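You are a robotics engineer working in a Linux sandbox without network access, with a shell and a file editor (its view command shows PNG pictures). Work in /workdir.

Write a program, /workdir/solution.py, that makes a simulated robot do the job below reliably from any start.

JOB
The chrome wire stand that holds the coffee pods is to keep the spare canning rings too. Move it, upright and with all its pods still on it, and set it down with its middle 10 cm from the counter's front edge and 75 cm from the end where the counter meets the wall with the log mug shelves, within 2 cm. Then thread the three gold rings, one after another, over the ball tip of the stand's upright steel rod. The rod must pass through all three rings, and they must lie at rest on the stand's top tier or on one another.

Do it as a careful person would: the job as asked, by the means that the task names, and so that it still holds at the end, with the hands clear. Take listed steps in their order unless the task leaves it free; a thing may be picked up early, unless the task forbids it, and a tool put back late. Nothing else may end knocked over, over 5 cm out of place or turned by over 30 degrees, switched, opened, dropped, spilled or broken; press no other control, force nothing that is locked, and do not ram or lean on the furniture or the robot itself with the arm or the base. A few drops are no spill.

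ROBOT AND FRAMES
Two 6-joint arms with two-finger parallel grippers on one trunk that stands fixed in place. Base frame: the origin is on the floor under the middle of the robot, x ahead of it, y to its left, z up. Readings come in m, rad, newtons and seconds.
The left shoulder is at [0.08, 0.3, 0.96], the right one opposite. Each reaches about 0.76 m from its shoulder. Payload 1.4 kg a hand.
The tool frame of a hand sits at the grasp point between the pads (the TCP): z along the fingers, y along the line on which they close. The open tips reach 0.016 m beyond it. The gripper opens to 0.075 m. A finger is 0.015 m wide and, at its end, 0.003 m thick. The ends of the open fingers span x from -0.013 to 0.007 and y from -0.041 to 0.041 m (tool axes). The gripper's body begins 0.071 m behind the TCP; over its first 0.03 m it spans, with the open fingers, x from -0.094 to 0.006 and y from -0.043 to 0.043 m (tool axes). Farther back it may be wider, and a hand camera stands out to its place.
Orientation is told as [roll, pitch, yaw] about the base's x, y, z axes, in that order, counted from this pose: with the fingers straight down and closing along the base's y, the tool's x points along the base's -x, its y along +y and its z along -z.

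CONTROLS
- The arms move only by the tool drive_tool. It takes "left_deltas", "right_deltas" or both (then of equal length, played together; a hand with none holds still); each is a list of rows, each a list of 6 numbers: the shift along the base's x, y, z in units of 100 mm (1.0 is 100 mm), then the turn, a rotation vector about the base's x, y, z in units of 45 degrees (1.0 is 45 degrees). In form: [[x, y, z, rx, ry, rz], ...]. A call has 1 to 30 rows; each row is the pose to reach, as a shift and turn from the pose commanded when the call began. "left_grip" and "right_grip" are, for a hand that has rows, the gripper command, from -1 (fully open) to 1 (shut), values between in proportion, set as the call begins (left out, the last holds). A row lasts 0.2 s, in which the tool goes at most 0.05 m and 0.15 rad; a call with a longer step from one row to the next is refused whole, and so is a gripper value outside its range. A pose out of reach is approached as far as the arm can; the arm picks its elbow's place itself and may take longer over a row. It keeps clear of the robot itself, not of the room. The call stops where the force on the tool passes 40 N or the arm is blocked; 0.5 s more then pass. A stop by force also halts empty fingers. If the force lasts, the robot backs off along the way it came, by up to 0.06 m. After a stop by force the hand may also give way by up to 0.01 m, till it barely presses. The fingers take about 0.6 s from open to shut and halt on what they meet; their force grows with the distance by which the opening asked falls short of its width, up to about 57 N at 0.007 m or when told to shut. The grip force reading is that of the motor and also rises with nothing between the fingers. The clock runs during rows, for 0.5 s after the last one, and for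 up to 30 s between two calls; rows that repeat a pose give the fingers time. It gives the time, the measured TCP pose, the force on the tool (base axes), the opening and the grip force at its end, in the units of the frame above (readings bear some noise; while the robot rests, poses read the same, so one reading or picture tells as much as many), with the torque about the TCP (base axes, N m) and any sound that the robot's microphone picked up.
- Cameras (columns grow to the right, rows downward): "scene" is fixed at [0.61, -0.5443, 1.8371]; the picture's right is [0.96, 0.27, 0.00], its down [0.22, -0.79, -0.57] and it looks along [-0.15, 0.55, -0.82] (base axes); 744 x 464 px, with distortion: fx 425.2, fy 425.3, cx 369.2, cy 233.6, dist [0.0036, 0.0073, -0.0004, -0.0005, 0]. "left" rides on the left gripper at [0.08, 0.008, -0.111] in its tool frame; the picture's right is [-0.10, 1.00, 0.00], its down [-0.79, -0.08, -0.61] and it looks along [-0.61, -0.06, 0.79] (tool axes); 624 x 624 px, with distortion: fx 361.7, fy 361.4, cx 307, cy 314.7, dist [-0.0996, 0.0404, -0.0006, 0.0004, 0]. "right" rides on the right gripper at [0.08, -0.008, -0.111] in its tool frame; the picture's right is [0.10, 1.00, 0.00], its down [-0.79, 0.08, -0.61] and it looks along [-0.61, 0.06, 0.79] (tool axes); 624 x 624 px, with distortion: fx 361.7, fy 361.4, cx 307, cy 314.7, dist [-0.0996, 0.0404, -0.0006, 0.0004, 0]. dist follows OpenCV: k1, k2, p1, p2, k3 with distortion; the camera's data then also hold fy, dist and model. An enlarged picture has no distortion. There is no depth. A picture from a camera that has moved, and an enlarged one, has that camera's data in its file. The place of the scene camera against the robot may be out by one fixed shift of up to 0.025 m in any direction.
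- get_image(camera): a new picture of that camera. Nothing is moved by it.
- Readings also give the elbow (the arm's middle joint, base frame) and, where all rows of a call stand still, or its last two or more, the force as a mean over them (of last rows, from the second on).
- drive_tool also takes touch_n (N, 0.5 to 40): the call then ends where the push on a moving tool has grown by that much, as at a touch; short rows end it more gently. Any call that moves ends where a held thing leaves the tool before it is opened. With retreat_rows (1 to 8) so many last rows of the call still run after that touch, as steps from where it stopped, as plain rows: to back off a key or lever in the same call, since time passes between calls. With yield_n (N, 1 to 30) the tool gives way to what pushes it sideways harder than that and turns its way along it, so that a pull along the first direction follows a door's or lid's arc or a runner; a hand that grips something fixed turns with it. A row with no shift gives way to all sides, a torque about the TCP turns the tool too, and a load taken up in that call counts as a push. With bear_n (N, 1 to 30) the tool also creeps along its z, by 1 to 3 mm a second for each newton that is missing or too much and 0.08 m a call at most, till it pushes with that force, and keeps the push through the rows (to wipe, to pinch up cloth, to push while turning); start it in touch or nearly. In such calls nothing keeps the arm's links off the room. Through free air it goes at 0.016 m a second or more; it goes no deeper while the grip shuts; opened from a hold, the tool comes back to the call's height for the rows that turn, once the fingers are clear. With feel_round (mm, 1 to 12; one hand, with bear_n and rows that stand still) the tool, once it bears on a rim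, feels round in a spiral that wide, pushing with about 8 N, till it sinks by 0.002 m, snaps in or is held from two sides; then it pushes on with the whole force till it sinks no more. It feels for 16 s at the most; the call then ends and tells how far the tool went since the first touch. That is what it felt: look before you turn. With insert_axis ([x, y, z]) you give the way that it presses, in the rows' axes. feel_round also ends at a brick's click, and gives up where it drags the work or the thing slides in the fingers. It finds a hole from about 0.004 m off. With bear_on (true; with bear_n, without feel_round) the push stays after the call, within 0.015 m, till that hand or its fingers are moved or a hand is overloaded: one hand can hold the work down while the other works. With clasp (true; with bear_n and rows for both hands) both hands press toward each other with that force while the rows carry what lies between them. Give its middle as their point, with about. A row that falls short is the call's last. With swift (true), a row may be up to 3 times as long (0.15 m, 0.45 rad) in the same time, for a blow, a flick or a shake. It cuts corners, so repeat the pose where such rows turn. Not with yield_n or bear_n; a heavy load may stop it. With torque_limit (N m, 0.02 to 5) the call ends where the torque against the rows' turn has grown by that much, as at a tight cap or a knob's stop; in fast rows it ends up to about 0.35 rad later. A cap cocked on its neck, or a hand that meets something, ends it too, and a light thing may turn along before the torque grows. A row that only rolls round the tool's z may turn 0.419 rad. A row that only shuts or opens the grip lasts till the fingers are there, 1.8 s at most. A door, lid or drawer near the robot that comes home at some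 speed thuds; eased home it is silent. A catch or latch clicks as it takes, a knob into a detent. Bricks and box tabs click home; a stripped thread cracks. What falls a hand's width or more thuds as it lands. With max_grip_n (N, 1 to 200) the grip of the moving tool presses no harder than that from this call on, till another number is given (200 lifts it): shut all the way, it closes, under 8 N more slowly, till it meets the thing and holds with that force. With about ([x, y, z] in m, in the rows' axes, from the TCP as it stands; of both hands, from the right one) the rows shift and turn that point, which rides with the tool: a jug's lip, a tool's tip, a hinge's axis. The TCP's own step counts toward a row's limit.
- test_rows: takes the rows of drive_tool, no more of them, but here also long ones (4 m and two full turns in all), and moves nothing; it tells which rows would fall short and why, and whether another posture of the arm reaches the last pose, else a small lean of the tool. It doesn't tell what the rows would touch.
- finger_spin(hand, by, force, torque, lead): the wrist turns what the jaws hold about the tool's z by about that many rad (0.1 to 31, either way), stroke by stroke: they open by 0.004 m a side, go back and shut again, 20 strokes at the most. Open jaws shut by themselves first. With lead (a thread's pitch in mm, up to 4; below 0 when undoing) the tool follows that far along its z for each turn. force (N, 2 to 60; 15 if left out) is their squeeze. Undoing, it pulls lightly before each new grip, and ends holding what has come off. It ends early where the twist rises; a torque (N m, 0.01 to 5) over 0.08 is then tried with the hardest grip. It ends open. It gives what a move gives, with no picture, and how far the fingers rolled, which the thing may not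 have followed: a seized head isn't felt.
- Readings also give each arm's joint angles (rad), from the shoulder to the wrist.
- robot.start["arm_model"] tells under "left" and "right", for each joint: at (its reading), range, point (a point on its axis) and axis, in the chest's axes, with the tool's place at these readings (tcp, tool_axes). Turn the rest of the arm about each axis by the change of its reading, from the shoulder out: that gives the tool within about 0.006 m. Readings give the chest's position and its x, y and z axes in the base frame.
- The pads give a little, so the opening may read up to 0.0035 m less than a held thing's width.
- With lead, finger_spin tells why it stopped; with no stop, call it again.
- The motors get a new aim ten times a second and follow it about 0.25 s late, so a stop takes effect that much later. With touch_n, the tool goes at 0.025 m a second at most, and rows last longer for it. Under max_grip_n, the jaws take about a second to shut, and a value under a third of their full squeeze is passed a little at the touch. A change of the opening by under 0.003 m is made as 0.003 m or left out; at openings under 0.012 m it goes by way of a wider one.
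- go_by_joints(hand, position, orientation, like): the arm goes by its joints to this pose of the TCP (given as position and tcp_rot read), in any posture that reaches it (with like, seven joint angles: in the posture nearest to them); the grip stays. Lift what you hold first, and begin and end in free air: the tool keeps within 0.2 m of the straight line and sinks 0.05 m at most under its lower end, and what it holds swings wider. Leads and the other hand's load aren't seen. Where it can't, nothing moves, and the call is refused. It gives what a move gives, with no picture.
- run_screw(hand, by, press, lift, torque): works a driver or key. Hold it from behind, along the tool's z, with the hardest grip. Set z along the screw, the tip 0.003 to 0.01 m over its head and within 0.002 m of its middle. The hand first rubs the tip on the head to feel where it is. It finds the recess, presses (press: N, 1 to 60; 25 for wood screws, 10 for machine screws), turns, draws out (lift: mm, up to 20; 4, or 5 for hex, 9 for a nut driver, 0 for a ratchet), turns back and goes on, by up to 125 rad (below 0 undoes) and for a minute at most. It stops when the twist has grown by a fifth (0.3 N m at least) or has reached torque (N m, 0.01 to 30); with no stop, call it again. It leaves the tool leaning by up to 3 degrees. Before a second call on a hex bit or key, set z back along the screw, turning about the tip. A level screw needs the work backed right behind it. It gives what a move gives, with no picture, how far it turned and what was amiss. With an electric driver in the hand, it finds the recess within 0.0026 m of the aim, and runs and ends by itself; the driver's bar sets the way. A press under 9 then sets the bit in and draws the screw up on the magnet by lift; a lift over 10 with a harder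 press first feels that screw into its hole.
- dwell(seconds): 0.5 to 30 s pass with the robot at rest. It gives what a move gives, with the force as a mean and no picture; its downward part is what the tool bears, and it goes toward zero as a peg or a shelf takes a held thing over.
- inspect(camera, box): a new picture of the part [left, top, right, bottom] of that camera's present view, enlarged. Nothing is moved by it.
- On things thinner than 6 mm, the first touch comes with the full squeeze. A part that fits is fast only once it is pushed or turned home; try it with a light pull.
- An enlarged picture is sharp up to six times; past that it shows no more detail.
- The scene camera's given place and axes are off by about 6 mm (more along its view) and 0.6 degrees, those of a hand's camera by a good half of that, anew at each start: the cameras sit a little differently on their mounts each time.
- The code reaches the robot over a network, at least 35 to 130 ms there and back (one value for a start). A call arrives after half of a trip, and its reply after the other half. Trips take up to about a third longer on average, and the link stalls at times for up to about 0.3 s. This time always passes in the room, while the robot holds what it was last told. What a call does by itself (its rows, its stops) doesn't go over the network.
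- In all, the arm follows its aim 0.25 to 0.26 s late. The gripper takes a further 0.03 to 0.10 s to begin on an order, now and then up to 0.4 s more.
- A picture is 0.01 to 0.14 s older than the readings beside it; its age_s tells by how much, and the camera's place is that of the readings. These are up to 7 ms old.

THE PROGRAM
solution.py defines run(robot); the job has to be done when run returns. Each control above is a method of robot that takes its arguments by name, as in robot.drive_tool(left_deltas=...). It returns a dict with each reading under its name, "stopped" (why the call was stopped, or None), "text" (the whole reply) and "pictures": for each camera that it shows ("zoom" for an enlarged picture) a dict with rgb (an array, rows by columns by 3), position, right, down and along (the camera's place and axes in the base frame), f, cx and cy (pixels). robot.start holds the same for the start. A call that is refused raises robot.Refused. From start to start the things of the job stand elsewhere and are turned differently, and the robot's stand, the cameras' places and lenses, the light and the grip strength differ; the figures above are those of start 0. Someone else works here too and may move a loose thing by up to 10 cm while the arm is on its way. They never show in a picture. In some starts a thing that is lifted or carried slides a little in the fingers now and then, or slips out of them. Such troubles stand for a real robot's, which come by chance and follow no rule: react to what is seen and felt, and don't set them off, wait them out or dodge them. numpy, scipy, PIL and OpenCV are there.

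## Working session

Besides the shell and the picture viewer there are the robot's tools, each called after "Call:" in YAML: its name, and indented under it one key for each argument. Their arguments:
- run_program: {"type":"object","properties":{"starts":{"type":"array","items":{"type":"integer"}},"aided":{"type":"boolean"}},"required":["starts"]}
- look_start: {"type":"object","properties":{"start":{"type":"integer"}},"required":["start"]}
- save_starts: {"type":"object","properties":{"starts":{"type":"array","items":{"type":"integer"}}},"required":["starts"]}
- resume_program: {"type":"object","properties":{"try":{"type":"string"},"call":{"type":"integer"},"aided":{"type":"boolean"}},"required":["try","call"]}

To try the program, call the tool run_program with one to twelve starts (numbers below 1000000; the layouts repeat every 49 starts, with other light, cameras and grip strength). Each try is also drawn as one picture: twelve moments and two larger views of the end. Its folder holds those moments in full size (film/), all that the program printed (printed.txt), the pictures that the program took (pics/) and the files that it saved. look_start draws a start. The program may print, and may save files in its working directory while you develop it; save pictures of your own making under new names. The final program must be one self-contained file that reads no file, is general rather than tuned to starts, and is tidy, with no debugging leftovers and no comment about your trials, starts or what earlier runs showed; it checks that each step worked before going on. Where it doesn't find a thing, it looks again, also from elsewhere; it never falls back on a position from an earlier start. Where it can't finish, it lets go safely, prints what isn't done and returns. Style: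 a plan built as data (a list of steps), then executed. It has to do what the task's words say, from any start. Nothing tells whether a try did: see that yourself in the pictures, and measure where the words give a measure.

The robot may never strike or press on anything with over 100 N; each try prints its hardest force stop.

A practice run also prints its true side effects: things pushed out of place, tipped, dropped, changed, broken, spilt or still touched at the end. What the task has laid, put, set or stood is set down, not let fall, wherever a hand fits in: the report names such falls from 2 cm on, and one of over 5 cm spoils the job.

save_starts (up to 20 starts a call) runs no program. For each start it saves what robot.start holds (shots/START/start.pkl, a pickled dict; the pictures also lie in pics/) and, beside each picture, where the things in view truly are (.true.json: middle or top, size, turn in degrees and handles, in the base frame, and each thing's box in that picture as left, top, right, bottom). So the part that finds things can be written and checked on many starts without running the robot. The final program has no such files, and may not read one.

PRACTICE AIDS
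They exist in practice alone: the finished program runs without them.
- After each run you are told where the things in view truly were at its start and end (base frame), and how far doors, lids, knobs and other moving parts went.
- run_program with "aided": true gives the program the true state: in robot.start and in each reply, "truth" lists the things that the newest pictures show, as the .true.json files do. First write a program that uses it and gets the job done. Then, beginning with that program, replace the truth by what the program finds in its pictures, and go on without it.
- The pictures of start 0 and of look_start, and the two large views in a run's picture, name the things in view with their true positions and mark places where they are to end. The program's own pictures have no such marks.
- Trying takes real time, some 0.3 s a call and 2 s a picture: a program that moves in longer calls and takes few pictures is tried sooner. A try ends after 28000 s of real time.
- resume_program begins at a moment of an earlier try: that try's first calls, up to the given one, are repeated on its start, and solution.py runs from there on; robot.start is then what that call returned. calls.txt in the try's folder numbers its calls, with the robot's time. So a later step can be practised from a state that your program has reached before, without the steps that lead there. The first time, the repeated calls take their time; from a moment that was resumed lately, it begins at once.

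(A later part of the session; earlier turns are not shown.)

```bash
cd /workdir; sed -n 520,790p dev/src/e_job.py
```

```text
    def pick_risk(self, ring, grasp):
        way = [*way_to_ring(ring, grasp), at_wall_of(ring, grasp, 0)]
        return self.failures(grasp, ring) + self.room.risk(grasp.arm, way, RING_GAP, ring)

    def way_to_rod(self, ring, grasp, held):
        """The safest way for a lifted ring to above the ball, low for as long as can be, and its risk."""
        arm, stand = grasp.arm, self.room.stand.place
        bearing = arm.bearing(stand)
        lifted = Spot(ring.place + RING_LIFT * UP, grasp.tilt, grasp.yaw)
        above = Spot(stand + OVER_BALL * UP, grasp.tilt, bearing + 4 * grasp.side)
        flank = 1 if arm.bearing(ring.place) > bearing else -1
        beside = [stand + far * heading(bearing + flank * swing)
                  for far, swing in ((0.16, 75), (0.16, 90), (0.2, 75), (0.2, 90), (0.16, 62))]
        rises = [Spot(at_height(place, lifted.point[2]), grasp.tilt, arm.bearing(place) + 3 * grasp.side)
                 for place in sorted(beside, key=lambda place: self.room.measures(place)[0] < 0.02)]
        ways = [[rise, rise._replace(point=at_height(rise.point, above.point[2])), above] for rise in [*rises, lifted]]
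        return safest(ways, lambda way: self.room.risk(arm, [lifted, *way], 0.005, ring, held, RING_SPHERES), 0.4)

    def plan_threading(self, ring):
        """The safest grasp for threading a ring with the arm nearest to the goal, and its risk."""
        def risk(grasp):
            value = self.pick_risk(ring, grasp)
            if value < np.inf:
                value += self.way_to_rod(ring, grasp, in_hand_at(at_wall_of(ring, grasp, 0), ring))[1]
            return value

        return safest(self.ring_grasps(self.nearest_arm(self.room.goal), ring), risk, 0.45)

    def way_with_ring(self, ring, grasp, held, place):
        """The safest way for a lifted ring down to a place on the counter, and its risk."""
        room, arm = self.room, grasp.arm
        lifted = Spot(ring.place + RING_LIFT * UP, grasp.tilt, grasp.yaw)
        front = room.on_counter(0.07, room.measures((ring.place + place) / 2)[1])
        ways = []
        for swing in (0, -15, 15):
            down = Spot(place, grasp.tilt, arm.bearing(place) + 3 * grasp.side + swing, 4)
            over = moved(down, RING_LIFT * UP)._replace(leeway=10)
            ways += [[over, down], [over._replace(point=at_height(front, over.point[2])), over, down]]
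        return safest(ways, lambda way: room.risk(arm, [lifted, *way], RING_GAP, ring, held, RING_SPHERES), 0.5)

    def handy_places(self, ring):
        """Free places beside the goal from which a ring may be threaded."""
        room = self.room
        places = [room.on_counter(depth, FROM_WALL + aside) + RING_HEIGHT / 2 * UP
                  for aside in (-0.19, -0.23, -0.16, 0.19, 0.24, 0.15, 0.135) for depth in (0.08, 0.12, 0.055)]
        return [place for place in places
                if self.is_free(place, RING_RADIUS + 0.02, ring) and apart(place, ring.place) > 0.03]

    def take_ring(self, ring, grasp):
        """Hover over the ring until it is seen to lie right, pinch its wall and lift it."""
        arm, room = grasp.arm, self.room
        tolerance = 0.045 if self.failures(grasp, ring) else 0.03
        self.attempts.append(Attempt(grasp, ring.place))
        arm.set_gap(RING_GAP)
        arm.go(*way_to_ring(ring, grasp))
        seen = ring
        for _ in range(4):
            seen = self.sight(arm, ring_outline, seen, 0.06, 0.03, 0.06)
            if apart(seen.place, ring.place) > tolerance:
                raise Trouble("the ring has been moved")
            hover = at_wall_of(seen, grasp, 0.025)
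            if np.linalg.norm(hover.point - arm.spot().point) < 0.006:
                break
            arm.go(hover, stride=0.015, within=0.004)
        arm.go(at_wall_of(seen, grasp, 0), stride=0.007, within=0.004)
        held = arm.into_hand(seen)
        arm.set_gap(0)
        if not 0.002 < arm.gap < 0.014:
            arm.set_gap(RING_GAP)
            raise Trouble("the fingers did not close on the ring's wall")
        self.held[arm] = (ring_outline, held._replace(place=held.place * [1, 0, 1] - [0, grasp.side * 0.0335, 0]))
        room.rings = [other for other in room.rings if other is not ring]
        arm.go(moved(arm.spot(), RING_LIFT * UP), stride=0.011)
        return self.see_held_ring(arm)

    def see_held_ring(self, arm):
        """Check that the ring is still in the hand, and tell how it lies there."""
        if arm.gap < 0.002:
            raise Trouble("the ring has slipped out of the fingers")
        if self.attempts[-1].grasp.tilt > RING_TILT + 5:   # a flatter hand's camera sees no more than the ring's edge
            return self.held[arm][1]
        guess = arm.out_of_hand(self.held[arm][1])
        view = arm.camera.look(guess.place, 0.07)
        seen = guess._replace(score=match(view, ring_outline, guess.place, guess.axes))
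        for spread, lean in ((0.004, 0.06), (0.008, 0.25), (0.02, 0.3)):
            wider = locate(view, ring_outline, guess.place, np.full(3, spread), lean, guess.axes)
            if wider.score > seen.score + 0.08 and is_pinched(arm.into_hand(wider)):
                seen = wider
            if seen.score > 1.5 * HELD_MATCH:
                break
        if seen.score < HELD_MATCH:
            raise Trouble("the ring is not to be seen in the hand")
        self.held[arm] = (ring_outline, arm.into_hand(seen))
        return self.held[arm][1]

    def lay_ring(self, arm, held, spot):
        """Lower the held ring until it lies at a spot, and lift the opened fingers off it."""
        pitch = np.degrees(np.arctan2(held.axes[2, 2], -held.axes[0, 2]))
        flat = spot._replace(tilt=np.clip(90 + pitch, spot.tilt - 15, spot.tilt + 5), leeway=20)
        arm.try_go(moved(flat, 0.012 * UP), moved(flat, -0.002 * UP), rider=held.place, stride=0.005)
        if arm.spot(held.place).point[2] > spot.point[2] + 0.016:
            raise Trouble("the ring does not come down")
        del self.held[arm]
        arm.set_gap(0.02)
        now = arm.spot()
        arm.go(moved(now, 0.025 * UP), moved(now, 0.04 * UP - 0.05 * heading(now.yaw)), stride=0.009)

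    def put_ring_aside(self, arm, held):
        """Lay the held ring on a free place of the counter, or on the stack if it is on the rod."""
        room, now = self.room, arm.spot(held.place)
        grasp, taken_from = self.attempts[-1]
        if apart(now.point, room.stand.place) < RING_HOLE and now.point[2] < COUNTER_Z + BALL_HEIGHT:
            return self.lay_ring(arm, held, Spot(self.next_seat(), grasp.tilt, now.yaw))
        below = at_height(now.point, COUNTER_Z + RING_HEIGHT / 2)
        places = [place for place in (below, *self.handy_places(upright(below)))
                  if room.measures(place)[0] > 0.05 and self.is_free(place, RING_RADIUS)]
        ways = [[Spot(at_height(place, z), grasp.tilt, arm.bearing(place)) for z in (now.point[2], below[2] + 0.02)]
                for place in (*places, taken_from)]
        way = safest(ways, lambda way: room.risk(arm, [now, *way], 0.02, None, held, RING_SPHERES), 1.0)[0] or ways[-1]
        arm.go(*way, rider=held.place, stride=0.02)
        self.lay_ring(arm, held, moved(way[-1], -0.02 * UP))

    def shift_ring(self, ring):
        """Lay a ring where it can be threaded from, with a flatter hand if neither arm would reach it otherwise."""
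        room = self.room
        others, room.rings = room.rings, [other for other in room.rings if other is not ring]
        places = sorted(self.handy_places(ring), key=lambda place: max(self.plan_threading(upright(place))[1], 0.6))
        room.rings = others
        tilt = np.interp(apart(self.nearest_arm(ring.place).base, ring.place), [0.65, 0.745], [RING_TILT, 78])
        grasps = [grasp for arm in self.arms for grasp in self.ring_grasps(arm, ring, tilt)]
        for place in places:
            def risk(grasp):
                value = self.pick_risk(ring, grasp)
                if value < np.inf:
                    value += self.way_with_ring(ring, grasp, in_hand_at(at_wall_of(ring, grasp, 0), ring), place)[1]
                return value

            grasp, _ = safest(grasps, risk, 0.55)
            if grasp:
                break
        else:
            raise Trouble("neither hand has a clear way to a ring")
        arm = grasp.arm
        way, _ = self.way_with_ring(ring, grasp, in_hand_at(at_wall_of(ring, grasp, 0), ring), place)
        held = self.take_ring(ring, grasp)
        arm.go(*way[:-1], rider=held.place, stride=0.02)
        self.lay_ring(arm, self.see_held_ring(arm), way[-1])
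        room.rings.append(upright(place))
        self.attempts.clear()
        self.withdraw(arm)

    # Threading.

    def next_seat(self):
        """Where the next ring's middle is to come to rest: on the tier, or squarely on the last ring."""
        room = self.room
        share = min(1.0, 0.008 / (apart(room.top_ring, ZERO) + 1e-9))
        return room.stand.place + at_height(share * room.top_ring, TIER_HEIGHT + (room.threaded + 0.5) * RING_HEIGHT)

    def see_top_ring(self, camera, seats, lean):
        """The clearest ring round the rod at about one of the seats, or None."""
        view = camera.look(np.mean(seats, axis=0), 0.085)
        fits = [locate(view, ring_outline, seat, np.array([0.025, 0.025, 0.008]), lean) for seat in seats]
        fits = [seen for seen in fits if seen.score > RING_MATCH and apart(seen.place, self.room.stand.place) < ON_ROD]
        return max(fits, key=lambda seen: seen.score, default=None)

    def look_at_stack(self):
        """Count the rings round the rod by the height of the top one.

        A hand looks first. A ring that lies aslant may be edge-on to it, and is left to the scene camera.
        """
        arm, room = self.nearest_arm(self.room.goal), self.room
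        bearing = arm.bearing(room.stand.place)
        lookout = Spot(room.stand.place - 0.14 * heading(bearing) + 0.25 * UP, 42, bearing)
        arm.set_gap(FULL_GAP)
        arm.go(*([arm.ready] if arm.is_home else []), lookout)
        self.orient(arm, 0.12, 0.035, 0.1)
        seats = [room.stand.place + (TIER_HEIGHT + (below + 0.5) * RING_HEIGHT) * UP for below in range(RING_COUNT)]
        top = self.see_top_ring(arm.camera, seats, 0.15)
        count = 1 + int(np.argmin([abs(seat - top.place)[2] for seat in seats])) if top else 0
        self.withdraw(arm)
        if count + len(room.rings) < RING_COUNT:
            aslant = self.see_top_ring(self.scene, seats[count:count + 1], 0.5)
            if aslant and aslant.place[2] > seats[count][2] - 0.012 and lean_of(aslant, top or upright(ZERO)) > 10:
                top, count = aslant, count + 1
        room.threaded, room.top_ring = count, top.place - room.stand.place if top else ZERO
        self.stack_seen = True

    def thread(self, ring, grasp):
        arm, room = grasp.arm, self.room
        way, _ = self.way_to_rod(ring, grasp, in_hand_at(at_wall_of(ring, grasp, 0), ring))
        held = self.take_ring(ring, grasp)
        arm.go(way[0], rider=held.place, stride=0.02)
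        held = self.see_held_ring(arm)
        if self.stand_has_moved():
            raise Trouble("the stand has been moved")
        arm.go(*way[1:], rider=held.place, stride=0.025)
        above = way[-1]
        for _ in range(3):
            held = self.see_held_ring(arm)
            self.orient_by_ball(arm)
            if apart(arm.spot(held.place).point, above.point) < 0.006:
                break
            arm.go(above, rider=held.place, stride=0.012, within=0.003)
        else:
            raise Trouble("the ring will not stay over the ball")
        through = above._replace(point=at_height(above.point, self.next_seat()[2] + 0.02))
        self.stack_seen = False
        arm.go(above, through, rider=held.place, stride=0.012)
        held = self.see_held_ring(arm)
        self.orient(arm, 0.2, 0.012, 0.03)
        now = arm.spot(held.place).point
        if apart(now, room.stand.place) > RING_HOLE or now[2] > through.point[2] + 0.02:
            raise Trouble("the ring has not gone down over the rod")
        self.lay_ring(arm, held, through._replace(point=self.next_seat()))
        self.attempts.clear()
        self.look_at_stack()

    def thread_next_ring(self):
        room = self.room
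        self.surveyed = False
        if not room.rings:
            raise Trouble("no loose ring is to be seen")
        rings = sorted(room.rings, key=lambda ring: apart(ring.place, room.stand.place))
        for ring in rings:
            grasp, risk = self.plan_threading(ring)
            if risk < 1.2:
                return self.thread(ring, grasp)
        self.shift_ring(rings[0])


# ---------------------------------------------------------------------------- plan

Step = namedtuple("Step", "what action check tries")

PLAN = [
    Step("draw the hands back", Job.draw_back, lambda job: job.drawn_back, 2),
    Step("have the hands empty and clear", Job.let_go, Job.hands_clear, 25),
    Step("see which way the counter runs", Job.find_counter, lambda job: job.counter_seen, 2),
    Step("level the scene camera", Job.level_scene_camera, lambda job: job.levelled, 2),
    Step("find where the counter's front edge meets the wall", Job.find_corner, Job.knows_corner, 2),
    Step("line the arms up with the scene camera", Job.line_up, lambda job: job.lined_up, 3),
    Step("see where the stand and the rings are", Job.survey, lambda job: job.surveyed, 30),
    Step("set the stand down at its new place", Job.move_stand, Job.stand_in_place, 8),
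    Step("look at the rod from close by", Job.look_at_stack, lambda job: job.stack_seen, 25),
    *(Step(f"thread ring {number}", Job.thread_next_ring, lambda job, number=number: job.room.threaded >= number, 7)
      for number in range(1, RING_COUNT + 1)),
    Step("see all the pods on the stand", Job.look_at_pods, lambda job: job.pods >= POD_COUNT, 1),
]


def run(robot):
    """Always take the first step whose check does not hold, so that what has come undone is done again."""
    job, tries = Job(robot), Counter()
    while step := next((step for step in PLAN if not step.check(job)), None):
        tries[step] += 1
        if tries[step] > step.tries:
            print("Not done:", "; ".join(step.what for step in PLAN if not step.check(job)))
            return
        try:
            step.action(job)
        except (Trouble, robot.Refused) as trouble:
            print(f"{step.what}: {trouble}")
            job.surveyed = False
    print("Done: the stand is at its new place with the three rings on its rod.")
```

```bash
cd /workdir; cat dev/src/c_arm.py dev/src/d_room.py
```

```text
# ---------------------------------------------------------------------------- arms

FINGERS_DOWN = np.diag([-1.0, 1.0, -1.0])
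FULL_GAP = 0.075
JOINT_LAG = np.array([4, 10, 9, 9, 6, 5]) * 1e-3       # rad by which friction holds a joint back
JOINT_STIFFNESS = np.array([80, 80, 80, 10, 10, 10])   # N m / rad
ELBOW, ELBOW_STRAIGHT = 2, 0.24
TUCKED = 0.19   # the hand comes no nearer than this to the arm's upright axis

# A nearly straight or fast elbow leaves the hand far from where it is read. So the elbow keeps
# at least this bend (rad), and the bend changes by no more than this share in a row.
LEAST_BEND, BEND_PACE = 0.31, 0.15
ROW_STEP, LOADED_STEP = (0.045, 0.135), (0.033, 0.08)   # the longest shift and the widest turn (rad)

# Spheres (x, y, z, radius) in the tool frame that cover the hand, its camera and one finger.
HAND_SPHERES = np.array(
    [[x, y, -0.086, 0.028] for x in (-0.018, -0.07) for y in (-0.026, 0.026)]
    + [[-0.044, 0, -0.125, 0.034], [-0.044, 0, -0.166, 0.036], [-0.095, 0, -0.166, 0.044],
       [-0.044, 0, -0.205, 0.036], [0.08, 0, -0.113, 0.014], [0.035, 0, -0.117, 0.01]])
FINGER_SPHERES = np.array([[-0.003, 0.001, 0.006, 0.009], [-0.009, 0.004, -0.02, 0.014],
                           [-0.008, 0.011, -0.056, 0.018], [-0.044, 0.011, -0.052, 0.018],
                           [-0.08, 0.011, -0.06, 0.018]])
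NO_SPHERES = np.zeros((0, 4))

# Where a point that rides with the hand is to be, how the hand is to lean there,
# and how much further it may tilt up in order to reach.
Spot = namedtuple("Spot", "point tilt yaw leeway", defaults=[50])


def hand_axes(tilt, yaw):
    return Rotation.from_euler("xyz", [0, -tilt, yaw], degrees=True).as_matrix() @ FINGERS_DOWN


def moved(spot, shift):
    return spot._replace(point=spot.point + shift)


def between(a, b, count):
    """So many evenly spaced spots from just after a up to b."""
    return [Spot(*(u + share * (v - u) for u, v in zip(a, b))) for share in np.arange(1, count + 1) / count]


class Arm:
    """Kinematics of one arm, and moves that allow for its friction and sag.

    The readings come from the motors; skew and shift tell how the hand truly lies against them.
    """

    def __init__(self, robot, side):
        self.robot, self.side = robot, side
        model = robot.start["arm_model"][side]
        chest = np.array(robot.start["chest position"])
        joints = [i for i, (low, high) in enumerate(model["range"]) if high > low]
        self.model_q = np.array(model["at"])[joints]
        self.limits = (np.array(model["range"])[joints] + [0.05, -0.05]).T
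        self.limits[0, ELBOW] = ELBOW_STRAIGHT + LEAST_BEND
        self.pivots = np.array(model["point"])[joints] + chest
        self.hinges = unit(np.array(model["axis"])[joints])
        self.model_tcp = np.array(model["tcp"]) + chest
        self.model_axes = Rotation.from_matrix(np.transpose(model["tool_axes"])).as_matrix()
        self.q = self.model_q
        self.read(robot.start)
        self.aim = (self.tcp, self.axes)
        self.load, self.skew, self.shift = 0.0, LEVEL, ZERO
        self.facing = 0.0   # the yaw at which it rests
        self.camera = Camera(robot, side, self)

    def update(self, tcp, axes):
        self.tcp, self.axes = tcp, axes
        self.q, _ = self.solve(tcp, axes, self.q)

    def read(self, reply):
        self.gap, self.posture = reply[self.side + "_finger_gap"], reply[self.side + "_joint angles"]
        turned = Rotation.from_euler("xyz", reply[self.side + "_tcp_rot"]).as_matrix()
        self.update(np.array(reply[self.side + "_position"]), turned @ FINGERS_DOWN)

    def command(self, tcp, axes):
        """Command a nearby pose outright. False if the robot stopped on the way."""
        turned = Rotation.from_matrix(axes @ FINGERS_DOWN.T).as_euler("xyz")
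        reply = self.robot.go_by_joints(hand=self.side, position=tcp.tolist(), orientation=turned.tolist(),
                                        like=list(self.posture))
        self.read(reply)
        self.aim = (self.tcp, self.axes) if reply["stopped"] else (tcp, axes)
        return not reply["stopped"]

    def anchor(self):
        """Command the present pose, so that the rows count from a pose that is known."""
        self.command(self.tcp, self.axes)
        self.load = 0.0

    @property
    def base(self):
        return self.pivots[0] + self.shift

    @property
    def home(self):
        return Spot(at_height(self.base + 0.2 * heading(self.facing), 0.93), 15, self.facing)

    @property
    def is_home(self):
        return np.linalg.norm(self.spot().point - self.home.point) < 0.04

    @property
    def ready(self):
        return Spot(at_height(self.base + 0.24 * heading(self.facing), 1.02), 25, self.facing)

    @property
    def true_axes(self):
        return self.axes @ self.skew

    def spot(self, rider=ZERO):
        """Where the hand is now; rider is the point meant, in the tool frame."""
        axes = self.true_axes
        tilt, yaw = np.degrees(np.arctan2([-axes[2, 0], -axes[0, 1]], [-axes[2, 2], axes[1, 1]]))
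        return Spot(self.tcp + self.shift + axes @ rider, tilt, yaw)

    def into_hand(self, thing):
        """A sighting in the tool frame."""
        return thing._replace(place=(thing.place - self.spot().point) @ self.true_axes,
                              axes=self.true_axes.T @ thing.axes)

    def out_of_hand(self, thing):
        return thing._replace(place=self.spot(thing.place).point, axes=self.true_axes @ thing.axes)

    def align(self, seen_up, true_up):
        """Put the skew right, given that a direction which seemed to be seen_up is true_up."""
        self.skew = self.axes.T @ turn(np.cross(seen_up, true_up)) @ self.true_axes

    def bearing(self, point):
        return float(np.degrees(np.arctan2(point[1] - self.base[1], point[0] - self.base[0])))

    def forward(self, q):
        """TCP, tool axes, joint places and Jacobian at the joint angles q."""
        rotation, shift, places, hinges = LEVEL, ZERO, [], []
        steps = turn(self.hinges * (q - self.model_q)[:, None])
        for pivot, hinge, step in zip(self.pivots, self.hinges, steps):
            places.append(rotation @ pivot + shift)
            hinges.append(rotation @ hinge)
            rotation = rotation @ step
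            shift = places[-1] - rotation @ pivot
        tcp = rotation @ self.model_tcp + shift
        jacobian = np.hstack([np.cross(hinges, tcp - places), hinges]).T
        return tcp, rotation @ self.model_axes, np.array(places), jacobian

    def solve(self, tcp, axes, q):
        """Joint angles near q for a pose, and whether the arm reaches it with some room to spare."""
        for _ in range(12):
            now, now_axes, _, jacobian = self.forward(q)
            miss = np.r_[tcp - now, rotvec_of(axes @ now_axes.T)]
            if np.abs(miss).max() < 1e-4:
                return q, bool(np.all(q > self.limits[0]) and np.all(q < self.limits[1]))
            step = np.linalg.solve(jacobian.T @ jacobian + 1e-7 * np.eye(6), jacobian.T @ miss)
            q = q + step / max(1.0, np.abs(step).max() / 0.5)
            q[ELBOW] = max(q[ELBOW], ELBOW_STRAIGHT + 0.03)
        return q, False

    def reach(self, spot, rider, q):
        """Joint angles for a spot, tilting the hand up just as far as needed, or None."""
        def tilted(tilt):
            axes = hand_axes(tilt, spot.yaw)
            return self.solve(spot.point - self.shift - axes @ rider, axes @ self.skew.T, q)

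        for tilt in np.arange(spot.tilt, min(spot.tilt + spot.leeway, 105) + 0.1, 2.0):
            found, reached = tilted(tilt)
            if reached:
                break
        else:
            return None
        for less in (1, 0.5, 0.25, 0.125) if tilt > spot.tilt else ():
            nearer, reached = tilted(tilt - less)
            if reached:
                tilt, found = tilt - less, nearer
        return found

    def route(self, spots, rider=ZERO, stride=0.03):
        """Joint angles along straight lines, bent round the base, from the first spot through the others, or None."""
        path, q = [], self.q
        for a, b in zip(spots, spots[1:]):
            swing = np.hypot(b.tilt - a.tilt, b.yaw - a.yaw)
            count = int(max(np.linalg.norm(b.point - a.point) / stride, swing / (180 * stride))) + 1
            for spot in between(a, b, count):
                outwards = max(TUCKED - apart(spot.point, self.base), 0) * heading(self.bearing(spot.point))
                q = self.reach(moved(spot, outwards), rider, q)
                if q is None:
                    return None
                path.append(q)
        return path

    def spheres(self, path, gap, cargo):
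        """For each pose of a path, spheres that cover the hand, its fingers, its cargo and the forearm."""
        finger = FINGER_SPHERES + [0, gap / 2, 0, 0]
        hand = np.vstack([HAND_SPHERES, finger, finger * [1, -1, 1, 1], cargo])
        cover = []
        for q in path:
            tcp, axes, places, _ = self.forward(q)
            forearm = np.c_[np.linspace(places[2], places[3], 6), np.full(6, 0.045)]
            cover.append(np.vstack([np.c_[tcp + hand[:, :3] @ (axes @ self.skew).T, hand[:, 3]], forearm]))
        return np.array(cover) + np.r_[self.shift, 0]

    def give(self, q):
        """How far each joint gives way to each newton that hangs from the hand."""
        return self.forward(q)[3][2] / JOINT_STIFFNESS

    def weigh(self, height, rider):
        """The load that would explain by how much a point that rides with the hand misses a height."""
        sag_per_newton = self.give(self.q) @ self.forward(self.q)[3][2]
        return self.load + 0.7 * (height - self.spot(rider).point[2]) / sag_per_newton

    def play(self, aims, **options):
        """Command a list of poses. False if the robot stopped on the way."""
        for first in range(0, len(aims), 30):
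            part = aims[first:first + 30]
            rows = [np.r_[(tcp - self.aim[0]) / 0.1, rotvec_of(axes @ self.aim[1].T) / (np.pi / 4)]
                    for tcp, axes in part]
            reply = self.robot.drive_tool(**{self.side + "_deltas": np.array(rows).tolist()}, **options)
            self.read(reply)
            self.aim = part[-1]
            if reply["stopped"] or "out of reach" in reply["text"]:
                return False
        return True

    def follow(self, path, load, extra=0.0):
        """Drive along a path of joint angles while the load changes over to the one given.

        drive_tool takes an arm that sags under a load for a blocked one, so a load goes in short steps by the joints.
        """
        path = np.array([self.q, *path])
        paces = np.abs(np.diff(np.log(path[:, ELBOW] - ELBOW_STRAIGHT))) / BEND_PACE
        path = [q for a, b, pace in zip(path, path[1:], paces) for q in np.linspace(a, b, 2 + int(pace))[1:]]
        aims, before, way = [self.aim], self.q, np.zeros(6)
        longest, widest = LOADED_STEP if load else ROW_STEP
        for q, weight in zip(path, np.linspace(self.load, load, len(path) + 1)[1:]):
            way, before = np.clip(way + (q - before) / 0.003, -1, 1), q
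            tcp, axes = self.forward(q + JOINT_LAG * way + weight * self.give(q) + extra)[:2]
            last_tcp, last_axes = aims[-1]
            shift, swing = tcp - last_tcp, rotvec_of(axes @ last_axes.T)
            count = int(max(np.linalg.norm(shift) / longest, np.linalg.norm(swing) / widest)) + 1
            aims += [(last_tcp + share * shift, turn(share * swing) @ last_axes)
                     for share in np.arange(1, count + 1) / count]
        self.load = load
        arrived = all(self.command(*aim) for aim in aims[1:]) if load else self.play(aims[1:] + aims[-1:])
        if not arrived:
            self.anchor()
        return arrived

    def try_go(self, *spots, rider=ZERO, stride=0.03, within=None, load=None):
        """Move through the spots; with within, correct until that near the last one. False if stopped."""
        load = self.load if load is None else load
        path = self.route([self.spot(rider), *spots], rider, stride)
        if path is None:
            raise Trouble(f"the {self.side} hand cannot reach {np.round(spots[-1].point, 2)}")
        if not self.follow(path, load):
            return False
        extra, last_miss = 0.0, 0.0
        for _ in range(2 if within else 0):
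            if np.linalg.norm(self.spot(rider).point - spots[-1].point) < within:
                break
            miss = np.clip(path[-1] - self.q, -0.03, 0.03)
            extra = np.where(miss * last_miss < 0, 0.0, extra + 0.4 * miss)
            last_miss = miss
            if not self.follow(path[-1:], load, extra):
                return False
        return True

    def go(self, *spots, **options):
        if not self.try_go(*spots, **options):
            raise Trouble(f"the {self.side} arm was stopped on its way")

    def set_gap(self, gap):
        if not self.play([self.aim] * 3, **{self.side + "_grip": 1 - 2 * gap / FULL_GAP}):
            self.anchor()


# ---------------------------------------------------------------------------- room

# Boxes of fixed furniture: from and to which depth behind the counter's front edge,
# distance from the wall and height over the counter.
FIXTURES = np.array([
    [[-0.2, -1, -1], [1, 0.02, 2]],           # wall and trim
    [[-1, -1, -1], [-0.08, 0.1, 2]],          # curtain
    [[0, -1, 0.36], [1, 0.14, 2]],            # mug shelves
    [[-0.02, 0.09, 0.33], [0.04, 0.15, 2]],   # their post
    [[0.31, 0.18, 0], [1, 0.42, 0.4]],        # coffee machine
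])
MARGIN, LEAST_MARGIN = 0.025, 0.004


def outside(excess):
    """Signed distance from a box or can, given by how much a point exceeds each of its extents."""
    return np.linalg.norm(np.maximum(excess, 0), axis=-1) + np.minimum(excess.max(-1), 0)


def ring_of_spheres(radius, z, size):
    return np.c_[circle(radius, z, 16)[:, :3], np.full(16, size)]


def as_cargo(spheres, held):
    """Spheres that cover a thing, in the tool frame of the hand that holds it."""
    return np.c_[held.place + spheres[:, :3] @ held.axes.T, spheres[:, 3]]


RING_SPHERES = ring_of_spheres(RING_RADIUS - 0.007, 0, 0.008)
STAND_SPHERES = np.vstack([ring_of_spheres(BASE_RADIUS - 0.004, z, 0.005) for z in (0.005, *HOOP_HEIGHTS)])


class Room:
    """What has been seen of the counter and the things on it."""

    def __init__(self):
        self.yaw = 0.0   # of the way straight across the counter, from front to back
        self.corner, self.corner_score = None, 0.0
        self.stand, self.canister, self.rings = None, None, []
        self.threaded, self.top_ring = 0, ZERO   # how many rings are on the rod, and the top one's place on the stand

    @property
    def axes(self):
        return np.c_[heading(self.yaw), heading(self.yaw - 90), UP]

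    def ahead(self, across, along):
        """The place on the counter that is so far from the robot, across the counter and along it towards the wall."""
        return self.axes @ [across, -along, COUNTER_Z]

    def on_counter(self, depth, from_wall):
        return self.corner + self.axes @ [depth, from_wall, 0]

    def measures(self, points):
        """Depth behind the front edge, distance from the wall and height over the counter."""
        return (points - self.corner) @ self.axes

    @property
    def goal(self):
        """Midway between the places that the slab's face and the drawer handles give as the front edge."""
        return self.on_counter(FROM_EDGE - HANDLES_PROUD / 2, FROM_WALL)

    def clearance(self, spheres, without=None):
        """For each pose, how far its spheres keep from all but the thing named. Fingers may touch the counter."""
        points = spheres[..., :3]
        local = self.measures(points)
        gaps = [outside(np.maximum(low - local, local - high)) for low, high in FIXTURES]
        over_counter = outside(np.stack([-local[..., 0], local[..., 2]], -1))
        gaps.append(np.where(np.arange(spheres.shape[1]) < len(HAND_SPHERES), over_counter, np.inf))
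        cans = [(self.stand, BASE_RADIUS, TIER_HEIGHT), (self.stand, BALL_RADIUS, BALL_HEIGHT + BALL_RADIUS),
                (self.canister, CANISTER_RADIUS, CANISTER_HEIGHT),
                *((ring, RING_RADIUS, RING_HEIGHT / 2) for ring in self.rings)]
        for thing, radius, height in cans:
            if thing is not None and thing is not without:
                x, y, z = np.moveaxis(points - thing.place, -1, 0)
                gaps.append(outside(np.stack([np.hypot(x, y) - radius, z - height], -1)))
        return (np.min(gaps, axis=0) - spheres[..., 3]).min(-1)

    def risk(self, arm, spots, gap, without=None, held=None, cover=NO_SPHERES):
        """0 for a way with room to spare, more for a tight one, infinite if it is blocked or out of reach."""
        path = arm.route(spots, held.place if held else ZERO)
        if path is None:
            return np.inf
        room = self.clearance(arm.spheres(path, gap, as_cargo(cover, held) if held else cover), without)
        if room.min() < min(LEAST_MARGIN, room[0] - 0.003):
            return np.inf
        tight = np.maximum(1 - room / MARGIN, 0) ** 2
        return float(tight.max() + tight.mean())


def safest(options, risk, good_enough=0.05):
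    """The option of least risk, the earlier ones being preferred, and its risk; None if all are barred."""
    best, least = None, np.inf
    for number, option in enumerate(options):
        if least < good_enough + 0.01 * number:
            break
        value = risk(option) + 0.01 * number
        if value < least:
            best, least = option, value
    return best, least
```

```bash
cd /workdir; cat dev/k3.py dev/k4.py dev/pl.py dev/sub.py; cat dev/src/dbg.py
```

```text
from pl import *
def make2(s,err=ZERO):
    r=R(); r.start=pickle.load(open(f'/workdir/shots/{s}/start.pkl','rb'))
    job=Job(r); room=job.room; room.yaw=45.
    room.corner=np.array([.371,.643,.91])-room.axes@[.212,.308,0]+err
    room.stand=upright(np.array([.272,.634,.91])+err); room.rings=[upright(np.array(p)+err) for p in ([0.38, 0.501, 0.917],[0.469, 0.405, 0.917],[0.725, 0.042, 0.917])]
    room.canister=upright(np.array([.555,.527,.91])+err)
    job.arms[0].facing=-45
    for a in job.arms:
        p=a.route([a.spot(),a.home]); a.q=p[-1]; a.tcp,a.axes=a.forward(a.q)[:2]
    return job
def show(job,arm,spots,gap,without=None,held=None,cover=NO_SPHERES):
    path=arm.route(spots,held.place if held else ZERO)
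    if path is None: return print('   unreachable')
    cl=job.room.clearance(arm.spheres(path,gap,as_cargo(cover,held) if held else cover),without)
    for q,c in zip(path,cl):
        t,ax,P,_=arm.forward(q); print('   ',(t*1000).round().astype(int),'t%.0f'%np.degrees(np.arctan2(-ax[2,0],-ax[2,2])),q.round(2),'elbow',(P[2]*1000).round().astype(int),'cl %.0f'%(c*1000))
if __name__=='__main__':
  rng=np.random.default_rng(0)
  for k in range(6):
    err=rng.uniform(-1,1,3)*[.008,.008,0]*(k>0)
    job=make2(36,err); room=job.room; t=time.time(); out=[]
    if k: 
      for a in job.arms: a.skew=FINGERS_DOWN.T@turn([0,np.radians(3),0])@FINGERS_DOWN; a.shift=np.array([-.005,0,-.012])
    a=job.arms[0]
    if not k:
        print('goal',room.goal); print('line up'); show(job,a,[a.home,a.ready,at_rod(room.stand,StandGrasp(a,45,a.bearing(room.stand.place)+15),0.22)],FULL_GAP)
    g=job.plan_stand()
    held=in_hand_at(at_rod(room.stand,g,0),room.stand)
    if not k: print('take'); show(job,a,[a.ready,*(at_rod(room.stand,g,b) for b in (.2,.12,0))],FULL_GAP,room.stand)
    way,r=next(w for w in (job.way_with_stand(g,held,tg) for tg in job.stand_targets()) if w[0])
    tg=at_height(way[-1].point,.91); out.append(f"{g.arm.side[0]}{g.tilt} sw{g.yaw-g.arm.bearing(room.stand.place):.0f} r{r:.1f} lane{room.measures(way[0].point)[0]:.3f} {((tg-room.goal)[:2]*1000).round().astype(int)}"); room.stand=upright(tg)
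    for j in range(3):
        rings=sorted(room.rings,key=lambda r:apart(r.place,room.stand.place)); ok=None
        for r in rings:
            g,risk=job.plan_threading(r)
            if risk<1.2:
                ok=r; w,_=job.way_to_rod(r,g,in_hand_at(at_wall_of(r,g,0),r)); out.append(f'| {r.place[1]:.2f} s{g.side} t{g.tilt:.0f} sw{g.yaw-g.arm.bearing(r.place):.0f} r{risk:.1f} rise{room.measures(w[0].point)[:2].round(2)}')
                if not k and g.tilt>50:
                    show(job,a,[*way_to_ring(r,g),at_wall_of(r,g,0)],RING_GAP,r); print(); show(job,a,[Spot(r.place+RING_LIFT*UP,g.tilt,g.yaw),*w],0.005,r,in_hand_at(at_wall_of(r,g,0),r),RING_SPHERES)
                break
        if ok is None: ok=rings[0]; out.append(f'| {ok.place[1]:.2f} SHIFT {risk:.1f}')
        room.rings=[r for r in room.rings if r is not ok]
    print(*out,f'{time.time()-t:.0f}s',flush=True)
from k3 import *
class Stop(Exception): pass
rng=np.random.default_rng(0)
for k in range(4):
    err=rng.uniform(-1,1,3)*[.008,.008,0]*(k>0)
    job=make2(36,err); room=job.room; t=time.time(); a=job.arms[0]
    if k: 
      for b in job.arms: b.skew=FINGERS_DOWN.T@turn([0,np.radians(3),0])@FINGERS_DOWN; b.shift=np.array([-.005,0,-.012])
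    room.stand=upright(room.goal+rng.uniform(-1,1,3)*[.006,.006,0]); ring=room.rings[2]; room.rings=[]
    out=[]
    for p in job.handy_places(ring):
        g,r=job.plan_threading(upright(p)); m=room.measures(p)
        out.append(f"({m[0]:.3f},{m[1]-.75:.3f}) {r:.1f}"+(f" s{g.side} sw{g.yaw-a.bearing(p):.0f}" if g else ''))
    print(*out,f'{time.time()-t:.0f}s',sep=' | '); t=time.time()
    room.rings=[ring]
    def take(ring,grasp): print('   TAKE',grasp[1:],f'{time.time()-t:.0f}s'); raise Stop
    job.take_ring=take; w0=job.way_with_ring; last=[]
    def w(*a): r=w0(*a); last[:]=[a[-1],r]; return r
    job.way_with_ring=w
    try: job.shift_ring(ring)
    except Stop: print('   ',room.measures(last[0]),last[1][1],[(room.measures(s.point).round(3),round(s.yaw)) for s in last[1][0]])
import json,pickle,sys,time,numpy as np
np.set_printoptions(precision=3,suppress=True,linewidth=200)
exec(''.join(open('/workdir/dev/src/'+f).read() for f in ('a_head.py','b_vision.py','c_arm.py','d_room.py','e_job.py')))
class R: pass
def make(s,err=ZERO):
    r=R(); r.start=pickle.load(open(f'/workdir/shots/{s}/start.pkl','rb'))
    T=json.load(open(f'/workdir/shots/{s}/pics/000_scene.true.json'))['things']+json.load(open(f'/workdir/shots/{s}/pics/000_left.true.json'))['things']
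    T0=json.load(open(f'/workdir/shots/{s}/pics/000_scene.true.json'))['things']
    g=lambda n,T=T:[np.array(o['centre']) for o in T if o['name']==n]
    off=g('coffee cabinet left drawer')[0]-[.667,.242,.742] if g('coffee cabinet left drawer') else g('back door lever')[0]-[.298,.631,.98]
    job=Job(r); room=job.room
    room.corner=np.array([.455,.55,.91])+off*[1,1,0]+err; along=np.array([0,-1.,0]); room.axes=np.c_[np.cross(UP,along),along,UP]
    room.stand=upright(at_height(g('pod stand')[0]+err,.91)); room.rings=[upright(p+err) for p in g('canning ring',T0)]
    room.canister=upright(np.array([.715,.03,.91])+off*[1,1,0]+err)
    for a in job.arms:
        a.q=a.route([a.spot(),a.home])[-1]; a.tcp,a.axes=a.forward(a.q)[:2]
    return job,off
def sub(p,*pairs):
    p='/workdir/dev/src/'+p; s=open(p).read()
    for a,b in pairs:
        if isinstance(a,tuple):
            i=s.index(a[0]); j=s.index(a[1],i); s=s[:i]+b+s[j:]
        else:
            assert s.count(a)==1,(a,s.count(a)); s=s.replace(a,b)
    open(p,'w').write(s)


class Spy:
    def __init__(s, robot):
        s.r = robot; s.start = robot.start; s.Refused = robot.Refused; s.log = []; s.n = 0; s.out = open('trace.txt', 'w')
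        s.state = {k: v for k, v in robot.start.items() if k not in ('pictures', 'truth', 'text')}
        s.truth = robot.start.get('truth'); s.known = {}; s.cmd = {}
        s.log.append(dict(cam='start', state=dict(s.state), truth=s.truth, pics={c: {k: v for k, v in p.items() if k != 'rgb'} for c, p in robot.start['pictures'].items()}))
        s.state.pop('arm_model')
    def say(s, *a): print(*a, file=s.out, flush=True)
    def where(s):
        import sys
        f = sys._getframe(); n = []
        while f:
            if isinstance(f.f_locals.get('self'), Job) and f.f_code.co_name[0] != '<': n.append(f.f_code.co_name)
            f = f.f_back
        return n
    def __getattr__(s, name):
        def call(**kw):
            r = getattr(s.r, name)(**kw); s.n += 1; w = s.where() or ['']
            s.state.update({k: v for k, v in r.items() if k not in ('pictures', 'truth', 'text')})
            if r.get('pictures'):
                s.truth = r.get('truth')
                p = dict(list(r['pictures'].values())[0]); p['rgb'] = cv2.imencode('.webp', p['rgb'][:, :, ::-1], [cv2.IMWRITE_WEBP_QUALITY, 95])[1]
                s.log.append(dict(cam=kw['camera'], box=kw.get('box'), tag='<'.join(w[:2]), pic=p, truth=s.truth, state=dict(s.state), call=s.n, extra={'marks': [], 'fits': []}))
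                tr = [(o['name'][:5], o['centre'], o['tilt']) for o in s.truth or [] if o['name'] in ('pod stand', 'canning ring')]
                new = [t for t in tr if str(t) not in s.known]
                s.known.update({str(t): 1 for t in tr})
                s.say(f"[{s.n}] PIC {len(s.log)-1} {kw['camera']} {s.log[-1]['tag']}", new or '')
            elif name == 'go_by_joints':
                s.cmd[kw['hand']] = (np.array(kw['position']), Rotation.from_euler('xyz', kw['orientation']).as_matrix() @ FINGERS_DOWN)
                h = kw['hand']; a = Rotation.from_euler('xyz', r[h + '_tcp_rot']).as_matrix() @ FINGERS_DOWN
                if r['stopped']: s.say(f"[{s.n}] joints STOP", r['stopped'])
                elif 'stand' in w[0] and w[0] != 'take_stand': s.say(f"[{s.n}] j {w[0]} {(np.array(r[h+'_position'])*1000).round().astype(int)} t{np.degrees(np.arctan2(-a[2,0],-a[2,2])):.0f} g{r[h+'_finger_gap']*1000:.1f} m{np.linalg.norm(np.array(kw['position']) - r[h + '_position']) * 1000:.0f}")
            elif name == 'drive_tool':
                h = 'left' if 'left_deltas' in kw else 'right'
                extra = [l for l in r['text'].split('\n') if not l.startswith(('left_', 'right_', 'chest', 'time', 'left joints', 'right joints', 'stops so far', 'stopped in'))]
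                a = Rotation.from_euler('xyz', r[h + '_tcp_rot']).as_matrix() @ FINGERS_DOWN
                row = np.array(kw[h + '_deltas'][-1]); c = s.cmd.get(h, (np.array(r[h + '_position']), a)); c = (c[0] + 0.1 * row[:3], turn(row[3:] * np.pi / 4) @ c[1])
                miss = f"m{np.linalg.norm(c[0] - r[h + '_position']) * 1000:.0f}/{np.degrees(np.linalg.norm(rotvec_of(c[1] @ a.T))):.0f}"
                import sys
                arm = sys._getframe(1).f_locals.get('self')
                if isinstance(arm, Arm) and arm.load:
                    qm = arm.solve(np.array(r[h + '_position']), a, arm.q)[0]; miss += f" w{(arm.solve(*c, qm)[0] - qm)[3]:.3f} L{arm.load:.1f}"
                s.cmd[h] = (np.array(r[h + '_position']), a) if r['stopped'] else c
                s.say(f"[{s.n}] t={r['time_s']} {w[0]} {h[0]} n={len(kw[h+'_deltas'])} {(np.array(r[h+'_position'])*1000).round().astype(int)} t{np.degrees(np.arctan2(-a[2,0],-a[2,2])):.0f} y{np.degrees(np.arctan2(-a[0,1],a[1,1])):.0f} g{r[h+'_finger_gap']*1000:.1f} F{np.round(r[h+'_contact_force']).astype(int)} {miss}", ('STOP ' + r['stopped'][11:70]) if r['stopped'] else '', extra or '')
            return r
        return call


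_locate = locate
def locate(view, outline, guess, spread, lean=0.0, axes=LEVEL):
    s = _locate(view, outline, guess, spread, lean, axes); e = SPY.log[-1]
    e['extra']['marks'].append((view.project(placed(outline, view, s.place, s.axes)[0]).astype(np.float32), (255, 255, 0) if not e['extra']['marks'] else (255, 0, 255)))
    e['extra']['fits'].append((outline.__name__, guess, spread, lean, axes, tuple(s))); e['extra']['pose'] = (view.eye, view.axes)
    name = {'stand_outline': 'pod stand', 'tip_outline': 'pod stand', 'ring_outline': 'canning ring', 'canister_outline': 'creamer canister'}[outline.__name__]
    c = s.place + (0 if name == 'canning ring' else 0.125 * s.axes[:, 2])
    T = [np.array(o['centre']) for o in SPY.truth or [] if o['name'] == name]
    err = ((c - min(T, key=lambda q: np.linalg.norm(q - c))) * 1000).round().astype(int) if T else ''
    SPY.say(f"     {outline.__name__[:5]} {s.score:.2f} {(s.place*1000).round().astype(int)} d{((s.place-guess)*1000).round().astype(int)} lean{np.degrees(s.axes[:2,2]).round(1)} err{err}")
    return s


_find_wall = find_wall
def find_wall(view, colour, near, along):
    r = _find_wall(view, colour, near, along); SPY.say('     WALL', (r[0] * 1000).round(), along.round(3), round(r[1], 2)); SPY.log[-1]['extra']['pose'] = (view.eye, view.axes)
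    SPY.log[-1]['extra']['marks'].append((view.project(np.vstack([line(r[0] + TRIM_DEPTH * along + z * UP, r[0] + TRIM_DEPTH * along + z * UP + .26 * np.cross(UP, along), 30) for z in TRIM_HEIGHTS] + [line(r[0], r[0] + .4 * along, 40)])[:, :3]), (255, 255, 0)))
    return r


_count_pods = count_pods
def count_pods(view, stand):
    n = _count_pods(view, stand); SPY.say('     PODS', n); return n


_run = run
def run(robot):
    import pickle, builtins, time
    global SPY, print
    SPY = Spy(robot); t0 = time.process_time()
    def print(*a, **k):
        builtins.print(*a, **k)
        if 'file' not in k: SPY.say('!!!', *a)
    np.set_printoptions(precision=4, suppress=True, linewidth=200)
    try: _run(SPY)
    finally:
        SPY.say('END calls', SPY.n, 'pics', len(SPY.log), 'cpu', round(time.process_time() - t0))
        pickle.dump(SPY.log, open('log.pkl', 'wb'))
```

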